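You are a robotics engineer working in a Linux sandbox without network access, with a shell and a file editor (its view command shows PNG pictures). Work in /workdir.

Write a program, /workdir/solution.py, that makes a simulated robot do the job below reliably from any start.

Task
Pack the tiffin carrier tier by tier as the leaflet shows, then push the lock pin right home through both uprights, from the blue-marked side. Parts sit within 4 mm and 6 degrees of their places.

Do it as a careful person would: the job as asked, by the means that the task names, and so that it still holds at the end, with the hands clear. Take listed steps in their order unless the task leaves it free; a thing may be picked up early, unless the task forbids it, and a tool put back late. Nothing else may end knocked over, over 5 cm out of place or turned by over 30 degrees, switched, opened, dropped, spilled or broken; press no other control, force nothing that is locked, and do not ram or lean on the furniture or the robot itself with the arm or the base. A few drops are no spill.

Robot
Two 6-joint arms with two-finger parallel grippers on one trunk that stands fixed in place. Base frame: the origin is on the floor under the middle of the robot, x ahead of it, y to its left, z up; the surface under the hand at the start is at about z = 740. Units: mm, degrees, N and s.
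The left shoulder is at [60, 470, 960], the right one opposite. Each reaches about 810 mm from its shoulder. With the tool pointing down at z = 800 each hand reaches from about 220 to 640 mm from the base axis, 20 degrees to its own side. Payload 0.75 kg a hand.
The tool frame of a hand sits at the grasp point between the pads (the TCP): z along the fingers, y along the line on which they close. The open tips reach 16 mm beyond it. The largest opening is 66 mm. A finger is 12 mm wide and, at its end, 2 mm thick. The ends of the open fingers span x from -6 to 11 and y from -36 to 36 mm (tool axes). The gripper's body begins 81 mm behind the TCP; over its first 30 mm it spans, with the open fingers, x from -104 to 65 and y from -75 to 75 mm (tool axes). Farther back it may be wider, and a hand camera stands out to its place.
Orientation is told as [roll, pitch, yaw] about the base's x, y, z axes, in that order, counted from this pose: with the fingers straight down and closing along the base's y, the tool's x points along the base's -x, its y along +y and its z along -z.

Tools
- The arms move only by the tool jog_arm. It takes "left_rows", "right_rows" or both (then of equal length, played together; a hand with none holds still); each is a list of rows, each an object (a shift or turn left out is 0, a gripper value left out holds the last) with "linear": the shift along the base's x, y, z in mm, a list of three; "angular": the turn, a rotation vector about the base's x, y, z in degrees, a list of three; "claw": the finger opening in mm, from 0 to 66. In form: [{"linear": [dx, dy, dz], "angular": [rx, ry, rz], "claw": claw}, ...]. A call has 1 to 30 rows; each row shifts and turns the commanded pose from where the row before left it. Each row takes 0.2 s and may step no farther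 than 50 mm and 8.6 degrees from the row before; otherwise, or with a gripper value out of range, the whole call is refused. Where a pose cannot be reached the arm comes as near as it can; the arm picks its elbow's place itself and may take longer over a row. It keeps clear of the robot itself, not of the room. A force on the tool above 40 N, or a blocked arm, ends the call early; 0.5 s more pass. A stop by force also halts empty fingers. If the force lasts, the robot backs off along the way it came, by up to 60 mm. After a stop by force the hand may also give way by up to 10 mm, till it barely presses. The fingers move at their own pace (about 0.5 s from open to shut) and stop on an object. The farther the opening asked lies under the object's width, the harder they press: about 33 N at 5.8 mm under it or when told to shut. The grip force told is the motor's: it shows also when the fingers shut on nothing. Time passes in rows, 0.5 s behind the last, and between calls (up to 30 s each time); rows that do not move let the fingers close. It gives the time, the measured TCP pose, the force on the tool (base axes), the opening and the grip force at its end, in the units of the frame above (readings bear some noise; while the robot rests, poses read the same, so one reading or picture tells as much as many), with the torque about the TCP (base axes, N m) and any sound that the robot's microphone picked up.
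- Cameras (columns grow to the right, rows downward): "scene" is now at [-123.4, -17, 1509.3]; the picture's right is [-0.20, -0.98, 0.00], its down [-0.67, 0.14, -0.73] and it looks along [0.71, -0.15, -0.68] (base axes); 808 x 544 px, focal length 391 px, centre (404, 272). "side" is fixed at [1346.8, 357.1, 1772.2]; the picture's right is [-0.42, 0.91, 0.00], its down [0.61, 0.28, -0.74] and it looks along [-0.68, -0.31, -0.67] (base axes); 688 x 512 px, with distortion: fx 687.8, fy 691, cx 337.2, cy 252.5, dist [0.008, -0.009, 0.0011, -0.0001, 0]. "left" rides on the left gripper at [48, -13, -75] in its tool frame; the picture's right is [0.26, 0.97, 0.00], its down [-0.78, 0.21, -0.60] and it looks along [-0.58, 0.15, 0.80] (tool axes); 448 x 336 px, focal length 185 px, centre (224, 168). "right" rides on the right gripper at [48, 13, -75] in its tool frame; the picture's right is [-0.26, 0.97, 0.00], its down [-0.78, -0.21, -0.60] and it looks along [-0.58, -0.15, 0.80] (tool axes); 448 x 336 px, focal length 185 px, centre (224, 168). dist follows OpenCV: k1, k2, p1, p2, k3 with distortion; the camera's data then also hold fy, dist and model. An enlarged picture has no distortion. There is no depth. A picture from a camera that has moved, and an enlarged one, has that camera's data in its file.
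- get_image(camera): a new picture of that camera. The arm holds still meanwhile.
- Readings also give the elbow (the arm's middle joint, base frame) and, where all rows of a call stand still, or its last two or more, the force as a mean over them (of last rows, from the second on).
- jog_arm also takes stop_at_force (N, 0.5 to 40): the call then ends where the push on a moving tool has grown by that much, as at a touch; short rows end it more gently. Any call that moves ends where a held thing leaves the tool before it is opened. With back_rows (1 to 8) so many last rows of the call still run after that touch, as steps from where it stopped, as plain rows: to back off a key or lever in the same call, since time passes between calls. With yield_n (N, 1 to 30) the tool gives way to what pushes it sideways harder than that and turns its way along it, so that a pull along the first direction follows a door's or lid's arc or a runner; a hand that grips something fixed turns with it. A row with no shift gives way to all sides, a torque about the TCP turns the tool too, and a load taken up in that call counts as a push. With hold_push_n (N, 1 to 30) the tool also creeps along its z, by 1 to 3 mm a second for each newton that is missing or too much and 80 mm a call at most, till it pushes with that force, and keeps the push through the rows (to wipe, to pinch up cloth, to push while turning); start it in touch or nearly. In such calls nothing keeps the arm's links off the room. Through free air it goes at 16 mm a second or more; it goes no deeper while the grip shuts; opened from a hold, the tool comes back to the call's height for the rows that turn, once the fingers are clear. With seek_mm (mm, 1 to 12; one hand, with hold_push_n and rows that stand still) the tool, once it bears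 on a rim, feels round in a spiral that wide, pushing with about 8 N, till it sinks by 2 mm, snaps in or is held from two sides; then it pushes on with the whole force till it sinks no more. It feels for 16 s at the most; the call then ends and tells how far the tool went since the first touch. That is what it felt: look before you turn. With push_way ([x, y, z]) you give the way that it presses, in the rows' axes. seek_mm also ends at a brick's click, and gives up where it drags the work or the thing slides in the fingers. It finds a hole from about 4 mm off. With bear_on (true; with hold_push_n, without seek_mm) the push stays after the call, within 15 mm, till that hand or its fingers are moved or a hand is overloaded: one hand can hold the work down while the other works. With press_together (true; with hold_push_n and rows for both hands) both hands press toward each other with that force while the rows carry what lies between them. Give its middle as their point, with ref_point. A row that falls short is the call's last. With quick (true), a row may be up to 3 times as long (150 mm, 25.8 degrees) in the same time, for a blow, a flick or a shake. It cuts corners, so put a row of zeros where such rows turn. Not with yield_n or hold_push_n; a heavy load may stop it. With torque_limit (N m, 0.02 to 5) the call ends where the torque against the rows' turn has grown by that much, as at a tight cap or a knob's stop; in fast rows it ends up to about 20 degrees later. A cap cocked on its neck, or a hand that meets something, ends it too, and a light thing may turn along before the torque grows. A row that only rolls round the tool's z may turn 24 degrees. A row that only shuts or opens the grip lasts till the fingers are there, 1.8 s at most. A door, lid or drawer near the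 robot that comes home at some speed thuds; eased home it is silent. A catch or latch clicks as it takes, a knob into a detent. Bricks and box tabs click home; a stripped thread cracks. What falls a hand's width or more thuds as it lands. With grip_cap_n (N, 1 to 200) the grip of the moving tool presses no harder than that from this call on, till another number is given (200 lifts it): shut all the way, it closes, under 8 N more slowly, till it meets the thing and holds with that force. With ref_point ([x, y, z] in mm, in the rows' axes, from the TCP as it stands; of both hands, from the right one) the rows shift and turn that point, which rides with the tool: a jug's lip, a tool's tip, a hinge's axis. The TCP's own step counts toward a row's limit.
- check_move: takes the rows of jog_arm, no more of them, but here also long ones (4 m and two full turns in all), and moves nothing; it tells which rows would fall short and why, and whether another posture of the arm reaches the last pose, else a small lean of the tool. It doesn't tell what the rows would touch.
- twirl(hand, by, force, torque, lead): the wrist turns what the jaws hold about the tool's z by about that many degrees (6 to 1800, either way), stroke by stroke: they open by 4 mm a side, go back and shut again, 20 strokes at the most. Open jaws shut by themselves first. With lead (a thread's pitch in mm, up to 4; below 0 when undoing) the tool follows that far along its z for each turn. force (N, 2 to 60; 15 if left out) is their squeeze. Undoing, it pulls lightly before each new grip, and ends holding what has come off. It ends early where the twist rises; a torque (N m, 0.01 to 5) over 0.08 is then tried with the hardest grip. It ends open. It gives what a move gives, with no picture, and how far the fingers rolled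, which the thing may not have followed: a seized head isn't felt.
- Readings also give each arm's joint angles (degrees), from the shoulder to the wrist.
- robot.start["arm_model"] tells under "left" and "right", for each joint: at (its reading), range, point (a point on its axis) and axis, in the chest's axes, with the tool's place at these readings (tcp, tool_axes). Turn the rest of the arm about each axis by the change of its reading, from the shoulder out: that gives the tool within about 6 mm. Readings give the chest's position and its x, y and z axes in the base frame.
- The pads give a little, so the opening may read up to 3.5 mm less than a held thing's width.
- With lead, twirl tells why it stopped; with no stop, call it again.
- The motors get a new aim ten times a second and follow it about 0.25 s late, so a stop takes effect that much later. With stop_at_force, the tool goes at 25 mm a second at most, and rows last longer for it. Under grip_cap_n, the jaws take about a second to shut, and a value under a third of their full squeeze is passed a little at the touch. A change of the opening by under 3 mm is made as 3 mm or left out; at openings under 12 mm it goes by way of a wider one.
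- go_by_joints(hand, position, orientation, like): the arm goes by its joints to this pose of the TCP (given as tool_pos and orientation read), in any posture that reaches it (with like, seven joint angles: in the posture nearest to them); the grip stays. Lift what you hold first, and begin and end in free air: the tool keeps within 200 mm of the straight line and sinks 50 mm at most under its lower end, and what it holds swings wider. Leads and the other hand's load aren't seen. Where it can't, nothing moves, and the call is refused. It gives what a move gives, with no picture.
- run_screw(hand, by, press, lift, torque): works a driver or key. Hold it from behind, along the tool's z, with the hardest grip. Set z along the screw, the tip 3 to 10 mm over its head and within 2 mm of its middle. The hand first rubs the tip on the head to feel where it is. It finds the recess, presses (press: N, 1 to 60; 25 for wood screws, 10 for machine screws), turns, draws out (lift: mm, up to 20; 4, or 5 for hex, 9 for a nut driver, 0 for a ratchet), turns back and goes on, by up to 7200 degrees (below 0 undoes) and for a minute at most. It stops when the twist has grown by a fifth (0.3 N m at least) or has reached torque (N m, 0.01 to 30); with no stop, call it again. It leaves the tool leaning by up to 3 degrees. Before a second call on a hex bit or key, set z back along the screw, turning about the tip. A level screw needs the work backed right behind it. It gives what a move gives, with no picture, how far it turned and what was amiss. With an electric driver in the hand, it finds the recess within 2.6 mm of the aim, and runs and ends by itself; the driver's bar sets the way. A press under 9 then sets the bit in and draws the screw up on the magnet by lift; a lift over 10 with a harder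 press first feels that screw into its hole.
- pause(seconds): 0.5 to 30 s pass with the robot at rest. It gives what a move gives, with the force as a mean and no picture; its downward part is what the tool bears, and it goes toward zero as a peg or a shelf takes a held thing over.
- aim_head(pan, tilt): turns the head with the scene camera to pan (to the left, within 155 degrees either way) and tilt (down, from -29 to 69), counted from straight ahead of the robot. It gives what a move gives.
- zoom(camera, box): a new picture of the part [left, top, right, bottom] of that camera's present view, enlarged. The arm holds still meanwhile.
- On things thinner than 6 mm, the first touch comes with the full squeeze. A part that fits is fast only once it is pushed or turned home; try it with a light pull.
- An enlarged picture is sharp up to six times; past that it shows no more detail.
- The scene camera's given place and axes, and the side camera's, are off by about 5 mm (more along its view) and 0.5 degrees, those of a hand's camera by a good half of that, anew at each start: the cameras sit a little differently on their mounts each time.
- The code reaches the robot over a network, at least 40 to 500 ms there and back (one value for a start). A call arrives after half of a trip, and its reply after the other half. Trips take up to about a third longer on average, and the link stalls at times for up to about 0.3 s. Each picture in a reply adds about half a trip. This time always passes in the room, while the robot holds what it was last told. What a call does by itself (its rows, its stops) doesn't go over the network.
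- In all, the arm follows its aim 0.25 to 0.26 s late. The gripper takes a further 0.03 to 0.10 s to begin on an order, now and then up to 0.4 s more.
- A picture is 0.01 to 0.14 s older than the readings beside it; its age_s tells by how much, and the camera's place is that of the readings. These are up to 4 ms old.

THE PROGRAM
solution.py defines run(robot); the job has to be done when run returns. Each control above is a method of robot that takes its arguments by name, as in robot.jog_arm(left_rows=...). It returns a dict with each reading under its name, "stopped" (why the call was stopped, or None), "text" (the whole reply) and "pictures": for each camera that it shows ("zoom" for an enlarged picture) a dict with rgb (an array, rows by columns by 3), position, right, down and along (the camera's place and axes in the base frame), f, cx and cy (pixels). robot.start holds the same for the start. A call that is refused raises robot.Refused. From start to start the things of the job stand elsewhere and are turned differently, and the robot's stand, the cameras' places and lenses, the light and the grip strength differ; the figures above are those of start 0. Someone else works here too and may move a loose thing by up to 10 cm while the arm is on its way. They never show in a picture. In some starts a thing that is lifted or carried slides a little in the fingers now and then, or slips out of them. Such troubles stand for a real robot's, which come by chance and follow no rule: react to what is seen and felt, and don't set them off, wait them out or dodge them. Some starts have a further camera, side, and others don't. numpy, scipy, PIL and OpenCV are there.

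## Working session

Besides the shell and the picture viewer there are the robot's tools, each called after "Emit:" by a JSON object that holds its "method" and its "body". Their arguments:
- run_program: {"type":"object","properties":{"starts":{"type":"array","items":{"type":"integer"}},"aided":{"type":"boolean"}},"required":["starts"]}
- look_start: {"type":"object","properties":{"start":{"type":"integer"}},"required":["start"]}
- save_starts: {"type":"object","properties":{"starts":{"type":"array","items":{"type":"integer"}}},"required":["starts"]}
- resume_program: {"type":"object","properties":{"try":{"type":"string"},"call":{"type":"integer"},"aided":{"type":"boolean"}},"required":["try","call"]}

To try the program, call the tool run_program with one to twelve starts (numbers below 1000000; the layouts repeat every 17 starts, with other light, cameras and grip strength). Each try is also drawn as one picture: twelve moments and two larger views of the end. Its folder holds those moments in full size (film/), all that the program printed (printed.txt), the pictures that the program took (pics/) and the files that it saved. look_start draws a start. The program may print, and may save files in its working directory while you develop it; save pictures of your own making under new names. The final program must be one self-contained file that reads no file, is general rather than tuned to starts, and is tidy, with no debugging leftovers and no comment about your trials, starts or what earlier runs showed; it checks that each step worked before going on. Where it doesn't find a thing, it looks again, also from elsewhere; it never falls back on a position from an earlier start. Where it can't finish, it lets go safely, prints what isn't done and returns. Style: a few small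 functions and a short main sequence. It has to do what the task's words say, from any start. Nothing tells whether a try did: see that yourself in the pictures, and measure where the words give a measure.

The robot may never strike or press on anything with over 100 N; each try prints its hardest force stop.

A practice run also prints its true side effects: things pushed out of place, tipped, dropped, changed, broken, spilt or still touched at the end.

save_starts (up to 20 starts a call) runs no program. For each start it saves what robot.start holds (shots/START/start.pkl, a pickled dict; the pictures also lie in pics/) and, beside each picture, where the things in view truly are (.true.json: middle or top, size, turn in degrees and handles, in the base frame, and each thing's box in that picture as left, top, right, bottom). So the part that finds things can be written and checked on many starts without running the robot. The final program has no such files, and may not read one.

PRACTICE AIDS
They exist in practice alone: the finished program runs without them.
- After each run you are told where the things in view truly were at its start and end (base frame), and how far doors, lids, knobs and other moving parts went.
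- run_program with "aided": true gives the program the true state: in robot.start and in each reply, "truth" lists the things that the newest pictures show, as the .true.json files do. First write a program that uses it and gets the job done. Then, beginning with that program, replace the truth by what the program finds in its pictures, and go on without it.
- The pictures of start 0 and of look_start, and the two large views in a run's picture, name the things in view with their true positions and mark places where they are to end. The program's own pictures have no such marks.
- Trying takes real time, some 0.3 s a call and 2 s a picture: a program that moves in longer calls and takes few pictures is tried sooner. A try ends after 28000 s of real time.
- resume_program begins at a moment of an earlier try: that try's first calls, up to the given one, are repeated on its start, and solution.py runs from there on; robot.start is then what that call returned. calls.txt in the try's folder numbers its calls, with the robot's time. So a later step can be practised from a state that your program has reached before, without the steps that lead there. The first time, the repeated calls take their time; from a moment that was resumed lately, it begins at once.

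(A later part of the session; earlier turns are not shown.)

```bash
cd /workdir && cat src/e_task.py
```

```text
# ------------------------------------------------------------------- planning

# A seat is a pose on a holder (None is the table). The pauses are distances on the way in.
Seat = namedtuple('Seat', 'holder place pauses cost')
Plan = namedtuple('Plan', 'cost arm part grip seat')
BACK_OFF, LIFT = 75, 25


def seat_pose(seat, part, distance=0):
    place = seat.holder.pose() @ seat.place if seat.holder else seat.place
    return place @ (pose(x=-distance) if part.kind is PIN and seat.holder else pose(z=distance))


def obstacles(cell, *ignored):
    """Points on all things but these parts and what is packed on them."""
    others = [other for other in cell.parts if not set(ignored) & set(other.keys())]
    return np.vstack([cell.fences] + [apply(other.pose(), other.shape.points) for other in others])


def clearance(arm, tool, opening, points):
    """The room that the gripper and forearm have from the points and the boards."""
    hand = hand_shape(round(opening))
    near = apply(inv(tool), points)
    near = near[(abs(near - (-25, 0, -110)) < (115, 100, 150)).all(1)]
    _, fore, _, _ = links(arm.shoulder, np.nan_to_num(arm.joints_at(tool)))
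    along = apply(inv(fore), points)
    along[:, 0] -= np.clip(along[:, 0], 0, FOREARM)
    return min(hand.distance(near), norm(along, axis=1).min(initial=np.inf) - 40,
               apply(tool, hand.corners[hand.corners[:, 2] < 0])[:, 2].min() - TABLE - 9)


def crowding(arm, tools, opening, points):
    """A cost for too little room at these tool poses."""
    room = 10
    for tool in tools:
        room = min(room, clearance(arm, tool, opening, points))
        if room < 2:
            return np.inf
    return ((10 - room) / 3.5) ** 2


def taking_strain(arm, tools):
    lifted, backed = pose(z=LIFT) @ tools, tools @ pose(z=-BACK_OFF)
    return np.maximum(arm.strain(tools), arm.strain(lifted)) + 0.2 * arm.strain(backed)


def options(arm, part, seats, taking):
    """All plans within this arm's reach; their cost leaves out the room around the hand."""
    in_hand = taking and part.holder is arm
    grips, costs = map(np.array, zip(*([(inv(part.pose()) @ arm.pose(), 0)] if in_hand else part.kind.grips)))
    if taking and not in_hand:
        costs = costs + taking_strain(arm, part.pose() @ grips)
    grips, costs = grips[np.isfinite(costs)], costs[np.isfinite(costs)]
    if not seats or not len(grips):
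        return []
    costs = costs[:, None] + [seat.cost for seat in seats]
    for share in (0, 1):
        ends = np.array([seat_pose(seat, part, seat.pauses[0] * share) for seat in seats])
        costs = costs + arm.strain(ends @ grips[:, None], reserve=0.4 if in_hand else 1) / 2
    return [Plan(costs[g, s], arm, part, grips[g], seats[s]) for g, s in np.argwhere(np.isfinite(costs))]


def choose(cell, parts, seats, arms=None, taking=True):
    """The least awkward way to take one of the parts to one of the seats, or None."""
    plans = [plan for part in parts for arm in arms or ([part.holder] if part is cell.held() else cell.arms)
             for plan in options(arm, part, seats, taking)]
    points = {part: obstacles(cell, part) for part in parts}
    best, known = None, {}

    def crowded(arm, part, tools, spare):
        key = arm, part, spare, (tools[0].round(2) + 0).tobytes()
        if key not in known:
            tools = tools + [tools[0] @ pose(z=-back) for back in (30, BACK_OFF)]
            known[key] = crowding(arm, tools, part.kind.width + spare, points[part])
        return known[key]

    for plan in sorted(plans, key=lambda plan: plan.cost):
        cost, arm, part, grip, seat = plan
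        if best and cost > best.cost - 0.1:
            break
        if taking and part.holder is not arm:
            cost += crowded(arm, part, [part.pose() @ grip], 16)
        if cost < (best.cost if best else np.inf):
            ends = (seat_pose(seat, part, distance) @ grip for distance in (0, seat.pauses[0]))
            cost += crowded(arm, part, list(np.linspace(*ends, 5)), 7)
        if cost < (best.cost if best else np.inf):
            best = plan._replace(cost=cost)
    return best


def table_seats(cell, part, cost, movable=()):
    """Free places on the bare table, with any heading, the cheapest first."""
    room = cell.view.room([part, *movable])[::4, ::4] - part.shape.radius
    others = obstacles(cell, part, *movable)[:, :2]
    seats = []
    for place, free in zip(TableView.GRID[::4, ::4][room > 3], room[room > 3]):
        gap = min(free, norm(others - place, axis=1).min(initial=np.inf) - 8 - part.shape.radius)
        if gap > 3:
            frames = poses([(*place, TABLE, 0, 0, angle) for angle in range(-180, 180, 15)])
            costs = cost(frames) + (max(20 - gap, 0) / 10) ** 2
            seats += [Seat(None, frame, (LIFT,), total) for frame, total in zip(frames, costs) if total < np.inf]
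    seats.sort(key=lambda seat: seat.cost)
    return seats[:100] + seats[100::len(seats) // 600 + 1]


def frame_cost(cell, frames):
    """How hard packing is with the frame here: both arms have to reach it, the right one its blue side."""
    left, right = (apart(frames, arm.stand()) for arm in cell.arms)
    turned = abs((heading(frames) + 115 + 180) % 360 - 180)
    excess = np.maximum([(left - 570) / 20, (right - 530) / 25, (turned - 15) / 12], 0)
    return (excess ** 2).sum(0)


# --------------------------------------------------------------------- moving

def raised(arm, tool, height):
    """The tool pose moved up so high, drawn in towards the shoulder as far as need be."""
    inward = np.r_[arm.shoulder[:2] - position(tool)[:2], 0]
    for share in (0, 0.02, 0.04, 0.06, 0.09, 0.12, 0.16, 0.2, 0.25, -0.1, -0.2):
        high = pose(*share * inward) @ pose(z=max(height - tool[2, 3], 0)) @ tool
        if np.isfinite(arm.strain(high, reserve=0.3)):
            return high
    return tool


def arch(arm, goal, height):
    """Postures that go straight up, across at that height, and straight down to the goal."""
    up, over = raised(arm, arm.pose(), height), raised(arm, goal, height)
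    path = np.vstack([arm.joints_at(between(arm.pose(), up, 20)), joint_path(*arm.joints_at(np.array([up, over]))),
                      arm.joints_at(between(over, goal, 20))])
    return path[np.isfinite(path).all(1)]


def way_clear(cell, arm, path, opening, points):
    part = cell.held()
    load = inv(arm.pose()) @ part.pose() if part and part.holder is arm else None
    room = np.inf
    for joints in path:
        tool = arm.pose_at(joints)
        room = min(room, clearance(arm, tool, opening, points))
        if load is not None:
            near = apply(inv(tool @ load), points)
            room = min(room, part.shape.distance(near[norm(near, axis=1) < part.shape.size + 25]))
    return room


def travel(cell, arm, goal, opening=None):
    """Go to a tool pose in an arch over all things, with the other arm parked."""
    if np.isinf(arm.strain(goal, reserve=0)):
        raise Trouble('the %s arm cannot reach that far' % arm.hand)
    part = cell.held()
    points = obstacles(cell, part if part and part.holder is arm else None)
    widest = max(opening or 0, arm.opening)
    best, most = None, -np.inf
    for height in (TABLE + 140, TABLE + 190, TABLE + 240, TABLE + 280, TABLE + 320)[0 if cell.parts else -1:]:
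        path = arch(arm, goal, height)
        room = way_clear(cell, arm, path, widest, points)
        if room > most + 2:
            best, most = path, room
        if room > 20:
            break
    arm.follow(best)
    if opening:
        arm.claw(opening)


def park(cell, arm):
    """Take an arm out of the head camera's way; with a load, to just above where that came from."""
    goal = pose(210, 600 * arm.side, TABLE + 350, rz=40 * arm.side) @ pose(ry=-10) @ DOWN
    if cell.held() and cell.held().holder is arm:
        goal = arm.origin
    if arm.miss(goal) > 40:
        travel(cell, arm, goal)


def in_frame(cell, part):
    return any(apart(part.pose(), frame.pose()) < 60 for frame in cell.all(FRAME) if frame is not part)


def pick(cell, arm, part, grip):
    for other in cell.arms:
        if other is not arm:
            park(cell, other)
    travel(cell, arm, part.pose() @ grip @ pose(z=-BACK_OFF), opening=part.kind.width + 16)
    if not arm.calibrated:
        cell.calibrate(arm)
    for back in (35, 0):
        cell.belief.drift(part, slack(part, 0.3))
        if cell.look(arm.camera, part) != [True]:
            raise Trouble('the %s is not under the hand' % part.kind.name)
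        arm.settle(part.pose() @ grip @ pose(z=-back), tolerance=3 if back else 1.7)
    arm.origin = pose(z=LIFT) @ arm.pose()
    lift = TABLE + UPRIGHT_TOP + 12 - part.pose()[2, 3] if in_frame(cell, part) else LIFT
    arm.claw(0)
    part.set(part.pose(), (2, 2, 2, 2, 2, 2), holder=arm)
    arm.move(pose(z=lift) @ arm.pose(), step=5)
    check_hold(cell, arm, part)


def check_hold(cell, arm, part):
    cell.belief.drift(part, (0.5, 0.5, 0.5, 1.5, 1.5, 1.5))
    if arm.opening < max(1, part.kind.width - 5):
        raise Trouble('the %s is not in the hand' % part.kind.name)
    if cell.look(arm.camera, part) != [True]:
        cell.belief.drift(part, (4, 4, 4, 8, 8, 8))
        cell.expect(arm, part)


def landmarks(cell, seat):
    """The parts against which a seat is measured."""
    if not seat.holder:
        return []
    tiers = [part for kind in (GREEN, YELLOW, RED) for part in cell.packed(kind)]
    return cell.all(FRAME) + tiers[-1:]


def line_up(cell, arm, part, seat, distance, tolerance):
    """Bring the held part to a point on its way in, looking until it is there."""
    marks = landmarks(cell, seat)
    for look in range(4):
        load, place = inv(arm.pose()) @ part.pose(), seat_pose(seat, part, distance)
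        goal, points = place @ inv(load), apply(load, part.shape.corners[::7])
        way = position(seat_pose(seat, part, distance + 1)) - position(place)
        if look and arm.miss(goal, points, way) < 1.3 * tolerance:
            return
        arm.settle(goal, tolerance, points, way)
        cell.belief.drift(part, (0.2, 0.2, 0.2, 0.4, 0.4, 0.4))
        for mark in marks[:1]:
            cell.belief.drift(mark, slack(mark, 0.5))
        cell.expect(arm, *marks, part)


def seated(part, seat, tolerance=2.5):
    off = twist(seat_pose(seat, part), part.pose())
    if part.kind is PIN:
        return abs(off[0]) < tolerance and norm(off[1:3]) < 4 and norm(off[4:]) < 2.5
    turned = abs(off[5]) if len(part.kind.headings) > 1 else 0
    return norm(off[:2]) < 3.3 and abs(off[2]) < tolerance and norm(off[3:5]) < 3 and turned < 5


def press_home(cell, arm, part, seat):
    """Go the last stretch, and draw back for another go if the part does not get there."""
    marks = landmarks(cell, seat)
    for last_go in (False, False, True):
        line_up(cell, arm, part, seat, seat.pauses[-1], 1.2 if marks else 3)
        arm.move(seat_pose(seat, part, -4 if part.kind is PIN and marks else -2.5) @ inv(part.pose()) @ arm.pose(), step=2.5, free=False)
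        if not marks:
            return
        cell.belief.drift(part, (1, 1, 1, 1.5, 1.5, 1.5))
        cell.belief.drift(marks[0], slack(marks[0], 1))
        cell.expect(arm, *marks, part)
        if last_go or seated(part, seat, tolerance=3.5):
            return
        way = position(seat_pose(seat, part, seat.pauses[-1])) - position(seat_pose(seat, part))
        arm.move(pose(*way / 2) @ arm.pose(), step=4, free=False)


def let_go(cell, arm, part, holder=None):
    arm.claw(part.kind.width + 7)
    part.set(part.pose(), (2, 2, 2, 2, 2, 2), holder)
    arm.move(arm.pose() @ pose(z=-20), step=4)
    arm.claw(part.kind.width + 20)
    arm.move(arm.pose() @ pose(z=20 - BACK_OFF))


def put(cell, arm, part, seat):
    travel(cell, arm, seat_pose(seat, part, seat.pauses[0]) @ inv(part.pose()) @ arm.pose())
    check_hold(cell, arm, part)
    for distance in seat.pauses[:-1]:
        line_up(cell, arm, part, seat, distance, 1.0 if part.kind is PIN and distance in (159, 21) else 2)
    press_home(cell, arm, part, seat)
    let_go(cell, arm, part, seat.holder)
    if part.kind is FRAME:
        part.set(pose(*position(part.pose())[:2], TABLE, rz=heading(part.pose())), (4, 4, 0.5, 0.15, 0.15, 3))
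    marks = landmarks(cell, seat)
    for mark in marks[:1]:
        cell.belief.drift(mark, slack(mark, 1.5))
    cell.expect(arm, *[mark for mark in marks if mark is not part], part)


# ------------------------------------------------------------------- the task

TIER_Z = {GREEN.name: 4.0, YELLOW.name: 47.0, RED.name: 90.0, LID.name: 133.0}
LEAFLET = (GREEN, RICE, YELLOW, POT, RED, CURRY, LID, PIN)


def seats_for(cell, kind):
    """The places that are still free for this kind of part."""
    frame = cell.all(FRAME)[0]
    if kind is PIN:
        place = pose(UPRIGHT_X + 1.5 + PIN_HEAD, 0, HOLE_Z, rz=180)
        return [Seat(frame, place, (178, 159, 147, 100, 50, 21, 9), 0)]
    if kind.name in TIER_Z:
        holder, z = frame, TIER_Z[kind.name]
        places = [pose(z=z, rz=angle) for angle in range(0, 360, 15 if kind is LID else 180)]
    else:
        holder = cell.packed(LEAFLET[[k.name for k in LEAFLET].index(kind.name) - 1])[0]
        z = TIER_Z[holder.kind.name] + FLOOR_Z
        places = [pose(rz=angle) @ pose(0, BOX_KNOB_Y + 0.3, FLOOR_Z) for angle in (0, 180)]
        if kind is POT:
            places = [pose(x, y, FLOOR_Z, rz=angle)
                      for x, y, angle in product((24, -24), (24, -24), range(0, 360, 15))]
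    taken = [position(inv(holder.pose()) @ part.pose()) for part in cell.packed(kind)]
    entry = UPRIGHT_TOP + 12 - z
    pauses = (entry, entry - 20, 14) if kind.width == GREEN.width else (entry, 22)
    return [Seat(holder, place, pauses, 0) for place in places if all(norm(position(place) - p) > 20 for p in taken)]


def transfer(cell, parts, seats):
    """Take one of the parts to one of the seats; gives the plan, or None if there is no way."""
    plan = choose(cell, parts, seats)
    if plan and plan.part.holder is not plan.arm:
        pick(cell, plan.arm, plan.part, plan.grip)
        plan = choose(cell, [plan.part], seats)
    if plan:
        put(cell, plan.arm, plan.part, plan.seat)
    return plan


def set_aside(cell, parts, cost):
    """Put one of the parts on the free spot of the table that costs least."""
    for part in parts:
        if transfer(cell, [part], table_seats(cell, part, cost)):
            return
    raise Trouble('there is no way to move the %s' % parts[0].kind.name)


def place_frame(cell):
    """One step towards having the empty frame where it is easy to pack. True when it can stay."""
    def in_way(frames):
        return np.array([apart(frames, part.pose()) < 90 + part.shape.radius for part in small])

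    if not cell.all(FRAME):
        raise Trouble('the frame is not in sight')
    frame, right = cell.all(FRAME)[0], cell.arms[1]
    small = cell.all(RICE) + cell.all(CURRY) + cell.all(POT)
    now = np.inf if frame.holder else frame_cost(cell, frame.pose())
    seats = table_seats(cell, frame, lambda frames: frame_cost(cell, frames) + 1.5 * in_way(frames).sum(0), small)
    if seats and seats[0].cost < now - 2 and in_way(seats[0].place).any() and not frame.holder:
        set_aside(cell, [part for part, blocks in zip(small, in_way(seats[0].place)) if blocks],
                  lambda frames: np.where(apart(frames, seats[0].place) > 220,
                                          ((apart(frames, right.stand()) - 420) / 60) ** 2, np.inf))
        return False
    seats = table_seats(cell, frame, lambda frames: frame_cost(cell, frames))
    return not transfer(cell, [frame], [seat for seat in seats if seat.cost < now - 2])


def hand_on(cell, parts, seats):
    """Set a part down where one of the arms can take it in a grip that suits a seat."""
    plans = [plan for arm in cell.arms for plan in [choose(cell, parts[:1], seats, [arm], taking=False)] if plan]
    if not plans:
        raise Trouble('the place of the %s is out of reach' % parts[0].kind.name)
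    frame = cell.all(FRAME)[0]
    set_aside(cell, parts, lambda frames: np.where(apart(frames, frame.pose()) < 150, np.inf, np.min(
        [plan.cost + taking_strain(plan.arm, frames @ plan.grip) for plan in plans], axis=0)))


def pack_one(cell, kind):
    loose = [part for part in cell.all(kind) if not part.holder]
    parts = [cell.held()] if cell.held() else [part for part in loose if in_frame(cell, part)] or loose
    if not parts:
        raise Trouble('no %s is in sight' % kind.name)
    seats = seats_for(cell, kind)
    plan = transfer(cell, parts, seats)
    if not plan:
        hand_on(cell, [cell.held()] if cell.held() else parts, seats)
    elif not seated(plan.part, plan.seat):
        plan.part.set(plan.part.pose(), (1, 1, 1, 1, 1, 1))
        raise Trouble('the %s is not seated' % kind.name)


def regroup(cell):
    """Take the arms aside and look over the table."""
    held = cell.held()
    if held:
        try:
            check_hold(cell, held.holder, held)
        except Trouble:
            held.holder.claw(held.kind.width + 10)
            cell.parts.remove(held)
    for arm in cell.arms:
        park(cell, arm)
    cell.survey()


def persist(cell, done, step, tries):
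    """Repeat a step until it is done, looking anew after any trouble."""
    for _ in range(tries):
        try:
            if done():
                return
            step()
        except Trouble as trouble:
            print('Looking again:', trouble)
            regroup(cell)
    if not done():
        raise Trouble('out of tries')


def run(robot):
    cell = Cell(robot)
    regroup(cell)
    for _ in range(8):
        try:
            if place_frame(cell):
                break
        except Trouble as trouble:
            print('Looking again:', trouble)
        regroup(cell)
    for kind in LEAFLET:
        persist(cell, lambda: len(cell.packed(kind)) == kind.count, lambda: pack_one(cell, kind), 2 * kind.count + 3)
    for arm in cell.arms:
        park(cell, arm)
```

```bash
cd /workdir && cat dev/hook.py dev/sum.py dev/s.sh; python3 dev/sum.py 017; ls runs | tail -12; ls runs/017_start4 | head -20
```

```text
# ---- development logging
import time as _time, traceback as _tb, pickle as _pk, builtins as _bi
np.set_printoptions(precision=1,suppress=True,linewidth=220)
_L=open('log.txt','w'); _S=dict(n=0,truth={},pic=None,t=0,data=None,cell=None,fits=[],draw=[])
def _log(*a): _bi.print('%3d %4.0f'%(_S['n'],_S['t']),*a,file=_L,flush=True)
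def print(*a): _log('PRINT',*a); _bi.print(_S['n'],*a)
_N={'frame':'tiffin frame','lid':'tiffin lid'}
def _true(part):
    T=part.pose(); k=part.kind; c=T@np.r_[{'frame':(0,0,89.5),'lid':(0,0,13),'rice box':(0,3.1,17),'curry box':(0,3.1,17),'chutney pot':(0,0,17),'lock pin':(78,0,0)}.get(k.name,(0,0,24)),1]
    ts=_S['truth'].get(_N.get(k.name,k.name))
    if not ts: return 'at %s h%.0f l%.0f'%(position(T),heading(T),lean(T))
    t=min(ts,key=lambda t:norm(t['centre']-c[:3])); m=180 if 'tier' in k.name else 360
    return 'err %s h%.1f l%.1f/%d'%(c[:3]-t['centre'],((heading(T)-t['yaw']+m/2)%m-m/2)*(len(k.headings)>1),lean(T),t['tilt'])
def _flush():
    if _S['data'] is None: return
    im=_S['data']['rgb'].astype(float); im=np.ascontiguousarray((np.clip(im/max(np.percentile(im,98),1),0,1)**.8*255).astype(np.uint8))
    if _S['draw']:
        for u,ok in _S['draw']:
            for p in u-.5: cv2.circle(im,tuple(int(v) for v in np.round(p*16)),14,(255,0,255) if ok else (0,255,255),-1,cv2.LINE_AA,4)
        cv2.putText(im,str(_S['pic']),(4,18),0,.6,(255,255,0),2); cv2.imwrite('o%04d.jpg'%_S['pic'],im[...,::-1],[1,80])
    _S['draw']=[]; _S['data']=None
class _Robot:
    def __init__(s,r): s.r=r; s.start=r.start; s.Refused=r.Refused
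    def __getattr__(s,name):
        def f(**k):
            r=getattr(s.r,name)(**k); _S['n']+=1; _S['t']=r.get('t',_S['t'])
            if r.get('truth'):
                d={}
                for t in r['truth']: d.setdefault(t['name'],[]).append(t)
                _S['truth'].update(d)
            if r['pictures'] and name in('zoom','get_image'):
                _flush(); _S['data']=list(r['pictures'].values())[0]; _S['pic']=_S['n']
            if name=='jog_arm':
                ex=[l for l in r['text'].split('\n') if not l.startswith(('left_','right_','chest','head','t:','left j','right j','taken'))]
                if ex: _log('TEXT',ex)
                h='left' if 'left_rows' in k else 'right'; _S['F']=r[h+'_force']
            return r
        return f
def _wrap(obj,name,before=None,after=None):
    f=obj[name] if isinstance(obj,dict) else getattr(obj,name)
    def g(*a,**k):
        if before: before(*a,**k)
        r=f(*a,**k)
        if after: after(r,*a,**k)
        return r
    obj.__setitem__(name,g) if isinstance(obj,dict) else setattr(obj,name,g)
_G=globals()
_fs=fit_shape
def fit_shape(picture,shape,start,spread,blockers,solid=True):
    r=_fs(picture,shape,start,spread,blockers,solid)
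    _S['fits'].append((r,picture,shape,start,spread,blockers,solid)); return r
def _show(tag,ok,part=None,camera=None):
    F=_S['fits']; _S['fits']=[]
    if not F: return
    r,pic,shape,start,spread,blockers,solid=max(F,key=lambda f:f[0].score)
    P,_=visible(pic,shape,r.pose,blockers+[(shape,r.pose)]*solid); _S['draw'].append((pic.project(apply(r.pose,P)),ok))
    _log('  ',tag,ok,'sc',' '.join('%.2f'%x for x in sorted([f[0].score for f in F])[::-1][:3]),'n',r.count,'d',twist(start,r.pose),_true(part) if part else '')
    names={id(k.shape):k.name for k in KINDS}
    _REC.append(dict(pic=_S['pic'],tag=tag,ok=ok,kind=names.get(id(shape)),start=start,spread=spread,pose=r.pose,score=r.score,blockers=[(names.get(id(s)) or s.tag,T) for s,T in blockers],truth=dict(_S['truth']),cam=camera.pose() if camera else None,f=pic.focal,c=pic.centre))
_REC=[]
_hs=hand_shape
def hand_shape(o,f=False):
    s=_hs(o,f); s.tag=(o,f); return s
_wrap(Cell,'measure',after=lambda r,s,c,p,part:_show('%s/%s'%(c.name,part.kind.name),r,part,c))
_wrap(Cell,'find',after=lambda r,s,part,place,**k:_show('find %s %s'%(part.kind.name,place),bool(r),part if r else None,s.head))
_wrap(Cell,'calibrate',after=lambda r,s,arm:_show('fingers',arm.calibrated))
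_wrap(Cell,'__init__',after=lambda r,s,robot:_S.update(cell=s))
_wrap(Arm,'follow',after=lambda r,s,path,free=True:_log(' move',s.hand,len(path),'to',position(s.pose()),'miss',position(s.pose())-position(s.pose_at(path[-1])),twist(s.pose_at(path[-1]),s.pose())[3:],'q',s.joints.round(),'F',_S['F']))
_wrap(Arm,'claw',after=lambda r,s,o:_log(' claw',o,s.opening))
_wrap(_G,'choose',after=lambda p,cell,parts,seats,*a,**k:_log('PLAN',parts[0].kind.name,len(seats),p and ('%.1f'%p.cost,p.arm.hand,'lean %.0f'%(180-lean(p.grip)),position(p.part.pose()),position(seat_pose(p.seat,p.part)),'%.0f'%heading(seat_pose(p.seat,p.part)),'%.1f'%p.seat.cost)))
_wrap(_G,'way_clear',after=lambda r,*a:_log('  room %.0f'%r))
_wrap(_G,'seated',after=lambda r,part,seat,**k:_log('SEATED',part.kind.name,r,twist(seat_pose(seat,part),part.pose()),'TRUE',[(t['centre'],t['yaw'],t['tilt'],t['foot_top_z']) for n in ('tiffin frame',_N.get(part.kind.name,part.kind.name)) for t in _S['truth'].get(n,[]) if norm(t['centre'][:2]-position(part.pose())[:2])<90]))
for _n in('pick','put','let_go','regroup','park','line_up'): _wrap(_G,_n,before=lambda *a,_n=_n,**k:_log(_n.upper(),*[x.kind.name if isinstance(x,Part) else x for x in a if isinstance(x,(Part,int,float))]))
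_run=run
def run(robot):
    t0=_time.time(); c0=_time.process_time()
    try: _run(_Robot(robot))
    except BaseException:
        _log(_tb.format_exc()); _bi.print(_tb.format_exc()[-120:])
    _flush(); _pk.dump(_REC,open('rec.pkl','wb')); _log('END real %.0f cpu %.0f'%(_time.time()-t0,_time.process_time()-c0))
import sys,glob,re
for d in sorted(glob.glob('/workdir/runs/%s_*'%sys.argv[1]),key=lambda d:int(d.split('start')[1])):
    try: L=open(d+'/log.txt').read().split('\n')
    except Exception as e: print(d,e); continue
    print('==',d[14:],L[-2][:60])
    for l in L:
        if 'PRINT' in l or 'Error' in l or 'SEATED' in l and 'False' in l or 'TEXT' in l: print('   ',re.sub(r' TRUE.*|; the commanded.*','',l)[:150])
#!/bin/sh
grep -E "PLAN|SEATED|PRINT|False sc|TEXT|END|Error|Trouble" $1/log.txt | grep -v "find .* False" | cut -c1-${2:-210}
== 017_start2 305  394 END real 352 cpu 78
    251  384 PRINT Looking again: the place of the rice box is out of reach
    266  394 PRINT Looking again: the place of the rice box is out of reach
    279  394 PRINT Looking again: the place of the rice box is out of reach
    292  394 PRINT Looking again: the place of the rice box is out of reach
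== 017_start3 113  181 END real 165 cpu 33
    109  169 PRINT Looking again: the frame is not where it was expected
    112  180 TEXT ['stops so far: 1, the hardest at 41 N', 'stopped in row 7 (left hand): the force on the tool passed its limit at 41 N (the readings are
== 017_start4 787 1337 END real 827 cpu 161
    564  979 SEATED lid False [ 1.6 -1.5  6.3  0.9 -1.6  0.5]
    571  988 SEATED lid False [ 0.4 -1.   4.7  0.6 -0.6 -0.1]
    584 1008 SEATED lid False [-0.7 -0.8  5.   0.6 -0.5  0.2]
    584 1008 PRINT Looking again: the lid is not seated
    617 1064 SEATED lid False [-0.7 -0.8  4.8  0.6 -0.8  0.3]
    626 1075 SEATED lid False [ 0.2 -1.1  4.5  0.6 -0.5 -0.5]
    643 1099 SEATED lid False [ 1.1 -0.6  4.7  0.7 -0.6 -0.4]
    643 1099 PRINT Looking again: the lid is not seated
    673 1151 SEATED lid False [-0.  -1.   4.6  0.4 -0.5 -0.4]
    683 1163 SEATED lid False [ 0.  -1.2  4.5  0.5 -0.5 -0.3]
    696 1182 SEATED lid False [-0.  -0.8  4.9  0.5 -0.5  0.2]
    696 1182 PRINT Looking again: the lid is not seated
    730 1242 SEATED lid False [ 0.6 -1.   4.3  0.7 -0.5  0.2]
    730 1242 PRINT Looking again: the lid is not seated
    760 1296 SEATED lid False [ 0.1 -1.1  4.6  0.4 -0.5 -0.4]
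    768 1306 SEATED lid False [ 0.4 -1.5  4.4  0.4 -0.5 -0.2]
    781 1325 SEATED lid False [ 1.3 -0.4  3.1  0.6 -0.4 -0.3]
    781 1325 PRINT Looking again: the lid is not seated
== 017_start5 765 1118 END real 742 cpu 161
    558  845 SEATED lid False [ 0.7 -1.9  6.2  0.  -2.4  0.1]
    566  853 SEATED lid False [-0.1 -2.2  4.2  0.  -1.2 -0.2]
    579  868 SEATED lid False [ 0.4 -1.4  4.3  0.3 -1.   0.1]
    579  868 PRINT Looking again: the lid is not seated
    608  912 SEATED lid False [ 0.2 -1.8  3.8  0.1 -1.1 -0.6]
    618  922 SEATED lid False [ 0.6 -1.8  5.   0.3 -1.7  0.1]
    640  945 SEATED lid False [ 1.3 -0.3  5.9  0.6 -2.2 -0.1]
    640  945 PRINT Looking again: the lid is not seated
    669  989 SEATED lid False [ 1.9 -2.1  5.6  0.5 -2.7 -1. ]
    676  997 SEATED lid False [ 0.8 -2.7  5.1  0.1 -1.8  0. ]
    690 1012 SEATED lid False [ 0.4 -2.   3.5  0.3 -1.  -0.4]
    690 1012 PRINT Looking again: the lid is not seated
    719 1056 SEATED lid False [ 0.1 -2.   4.2  0.2 -1.3 -0.2]
    736 1072 SEATED lid False [ 0.4 -2.2  4.4  0.2 -1.1 -0.7]
    736 1072 PRINT Looking again: the lid is not seated
    754 1107 PRINT Looking again: the lid is not in the hand
== 017_start6 321  606 END real 459 cpu 111
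    151  315 PRINT Looking again: the right arm cannot reach that far
    170  353 TEXT ['stopped in row 3 (right hand): the held thing left the tool
    171  354 PRINT Looking again: the right arm was stopped: stopped in row 3 (right hand): the held thing left the tool
    221  452 PRINT Looking again: no rice box is in sight
    240  466 PRINT Looking again: no rice box is in sight
    257  466 PRINT Looking again: no rice box is in sight
    306  589 PRINT Looking again: the frame is not where it was expected
== 017_start7 343  438 END real 431 cpu 100
     26   54 PRINT Looking again: the frame is not under the hand
     58  106 PRINT Looking again: the right arm cannot reach that far
     86  152 PRINT Looking again: the right arm cannot reach that far
    235  388 SEATED rice box False [-5.   4.5  6.2 -1.   0.9  0.7]
    255  412 SEATED rice box False [16.3 -8.7 17.3 15.2  2.9 -4.5]
    262  420 PRINT Looking again: the right arm cannot reach that far
    278  438 PRINT Looking again: there is no way to move the rice box
    291  438 PRINT Looking again: there is no way to move the rice box
    304  438 PRINT Looking again: there is no way to move the rice box
    317  438 PRINT Looking again: there is no way to move the rice box
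    330  438 PRINT Looking again: there is no way to move the rice box
== 017_start8 739 1153 END real 760 cpu 160
    323  506 SEATED chutney pot False [-0.8  4.   0.6  0.4 -0.3 -0.4]
    323  506 PRINT Looking again: the chutney pot is not seated
    564  890 SEATED lid False [ 0.8 -1.1  3.1  0.3 -1.2  0.3]
    564  890 PRINT Looking again: the lid is not seated
    595  939 SEATED lid False [ 0.1  2.2  4.5  2.1 -0.5 -0.1]
    602  947 SEATED lid False [-0.3  0.8  4.2  0.9 -0.2  0. ]
    615  963 SEATED lid False [ 0.1  0.3  4.   0.8 -0.6 -0.1]
    615  963 PRINT Looking again: the lid is not seated
    643 1010 SEATED lid False [-0.5  1.4  3.7  0.8 -0.1 -0. ]
    651 1018 SEATED lid False [-0.1  1.2  3.7  0.9  0.1 -0.5]
    664 1033 SEATED lid False [ 0.3  1.1  3.6  1.2 -0.2 -0.3]
    664 1033 PRINT Looking again: the lid is not seated
    700 1089 SEATED lid False [-1.1  1.3  4.6  1.   0.2 -0.5]
    700 1089 PRINT Looking again: the lid is not seated
    733 1141 SEATED lid False [-1.5  1.1  4.6  0.9  0.4  0. ]
    733 1141 PRINT Looking again: the lid is not seated
== 017_start9 660 1030 END real 671 cpu 137
    475  745 SEATED lid False [ 0.7 -2.5  4.7 -0.1 -0.8  0. ]
    482  753 SEATED lid False [ 0.8 -2.2  4.6 -0.1 -0.8  0.5]
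    495  768 SEATED lid False [ 0.8 -1.7  4.9  0.  -0.9 -0.1]
    495  768 PRINT Looking again: the lid is not seated
    525  818 SEATED lid False [ 0.3 -0.4  3.9  0.3 -0.8 -0.2]
    532  827 SEATED lid False [ 0.4  0.1  3.7  0.2 -0.8 -0.1]
    545  844 SEATED lid False [ 0.9  0.2  3.1  0.  -0.7  0.8]
    545  844 PRINT Looking again: the lid is not seated
    581  902 SEATED lid False [ 0.5  0.3  3.1  0.  -0.6 -0.2]
    581  902 PRINT Looking again: the lid is not seated
    616  959 SEATED lid False [ 0.3  0.2  3.3 -0.4 -0.8  0.6]
    616  959 PRINT Looking again: the lid is not seated
    654 1018 SEATED lid False [ 1.2 -0.   2.9 -0.3 -0.6 -0.2]
    654 1018 PRINT Looking again: the lid is not seated
015_start0
015_start9
016_start0
016_start1
017_start2
017_start3
017_start4
017_start5
017_start6
017_start7
017_start8
017_start9
calls.txt
film
film.png
log.txt
o0008.jpg
o0009.jpg
o0010.jpg
o0011.jpg
o0012.jpg
o0013.jpg
o0014.jpg
o0015.jpg
o0016.jpg
o0017.jpg
o0018.jpg
o0019.jpg
o0020.jpg
o0021.jpg
o0022.jpg
o0023.jpg
```

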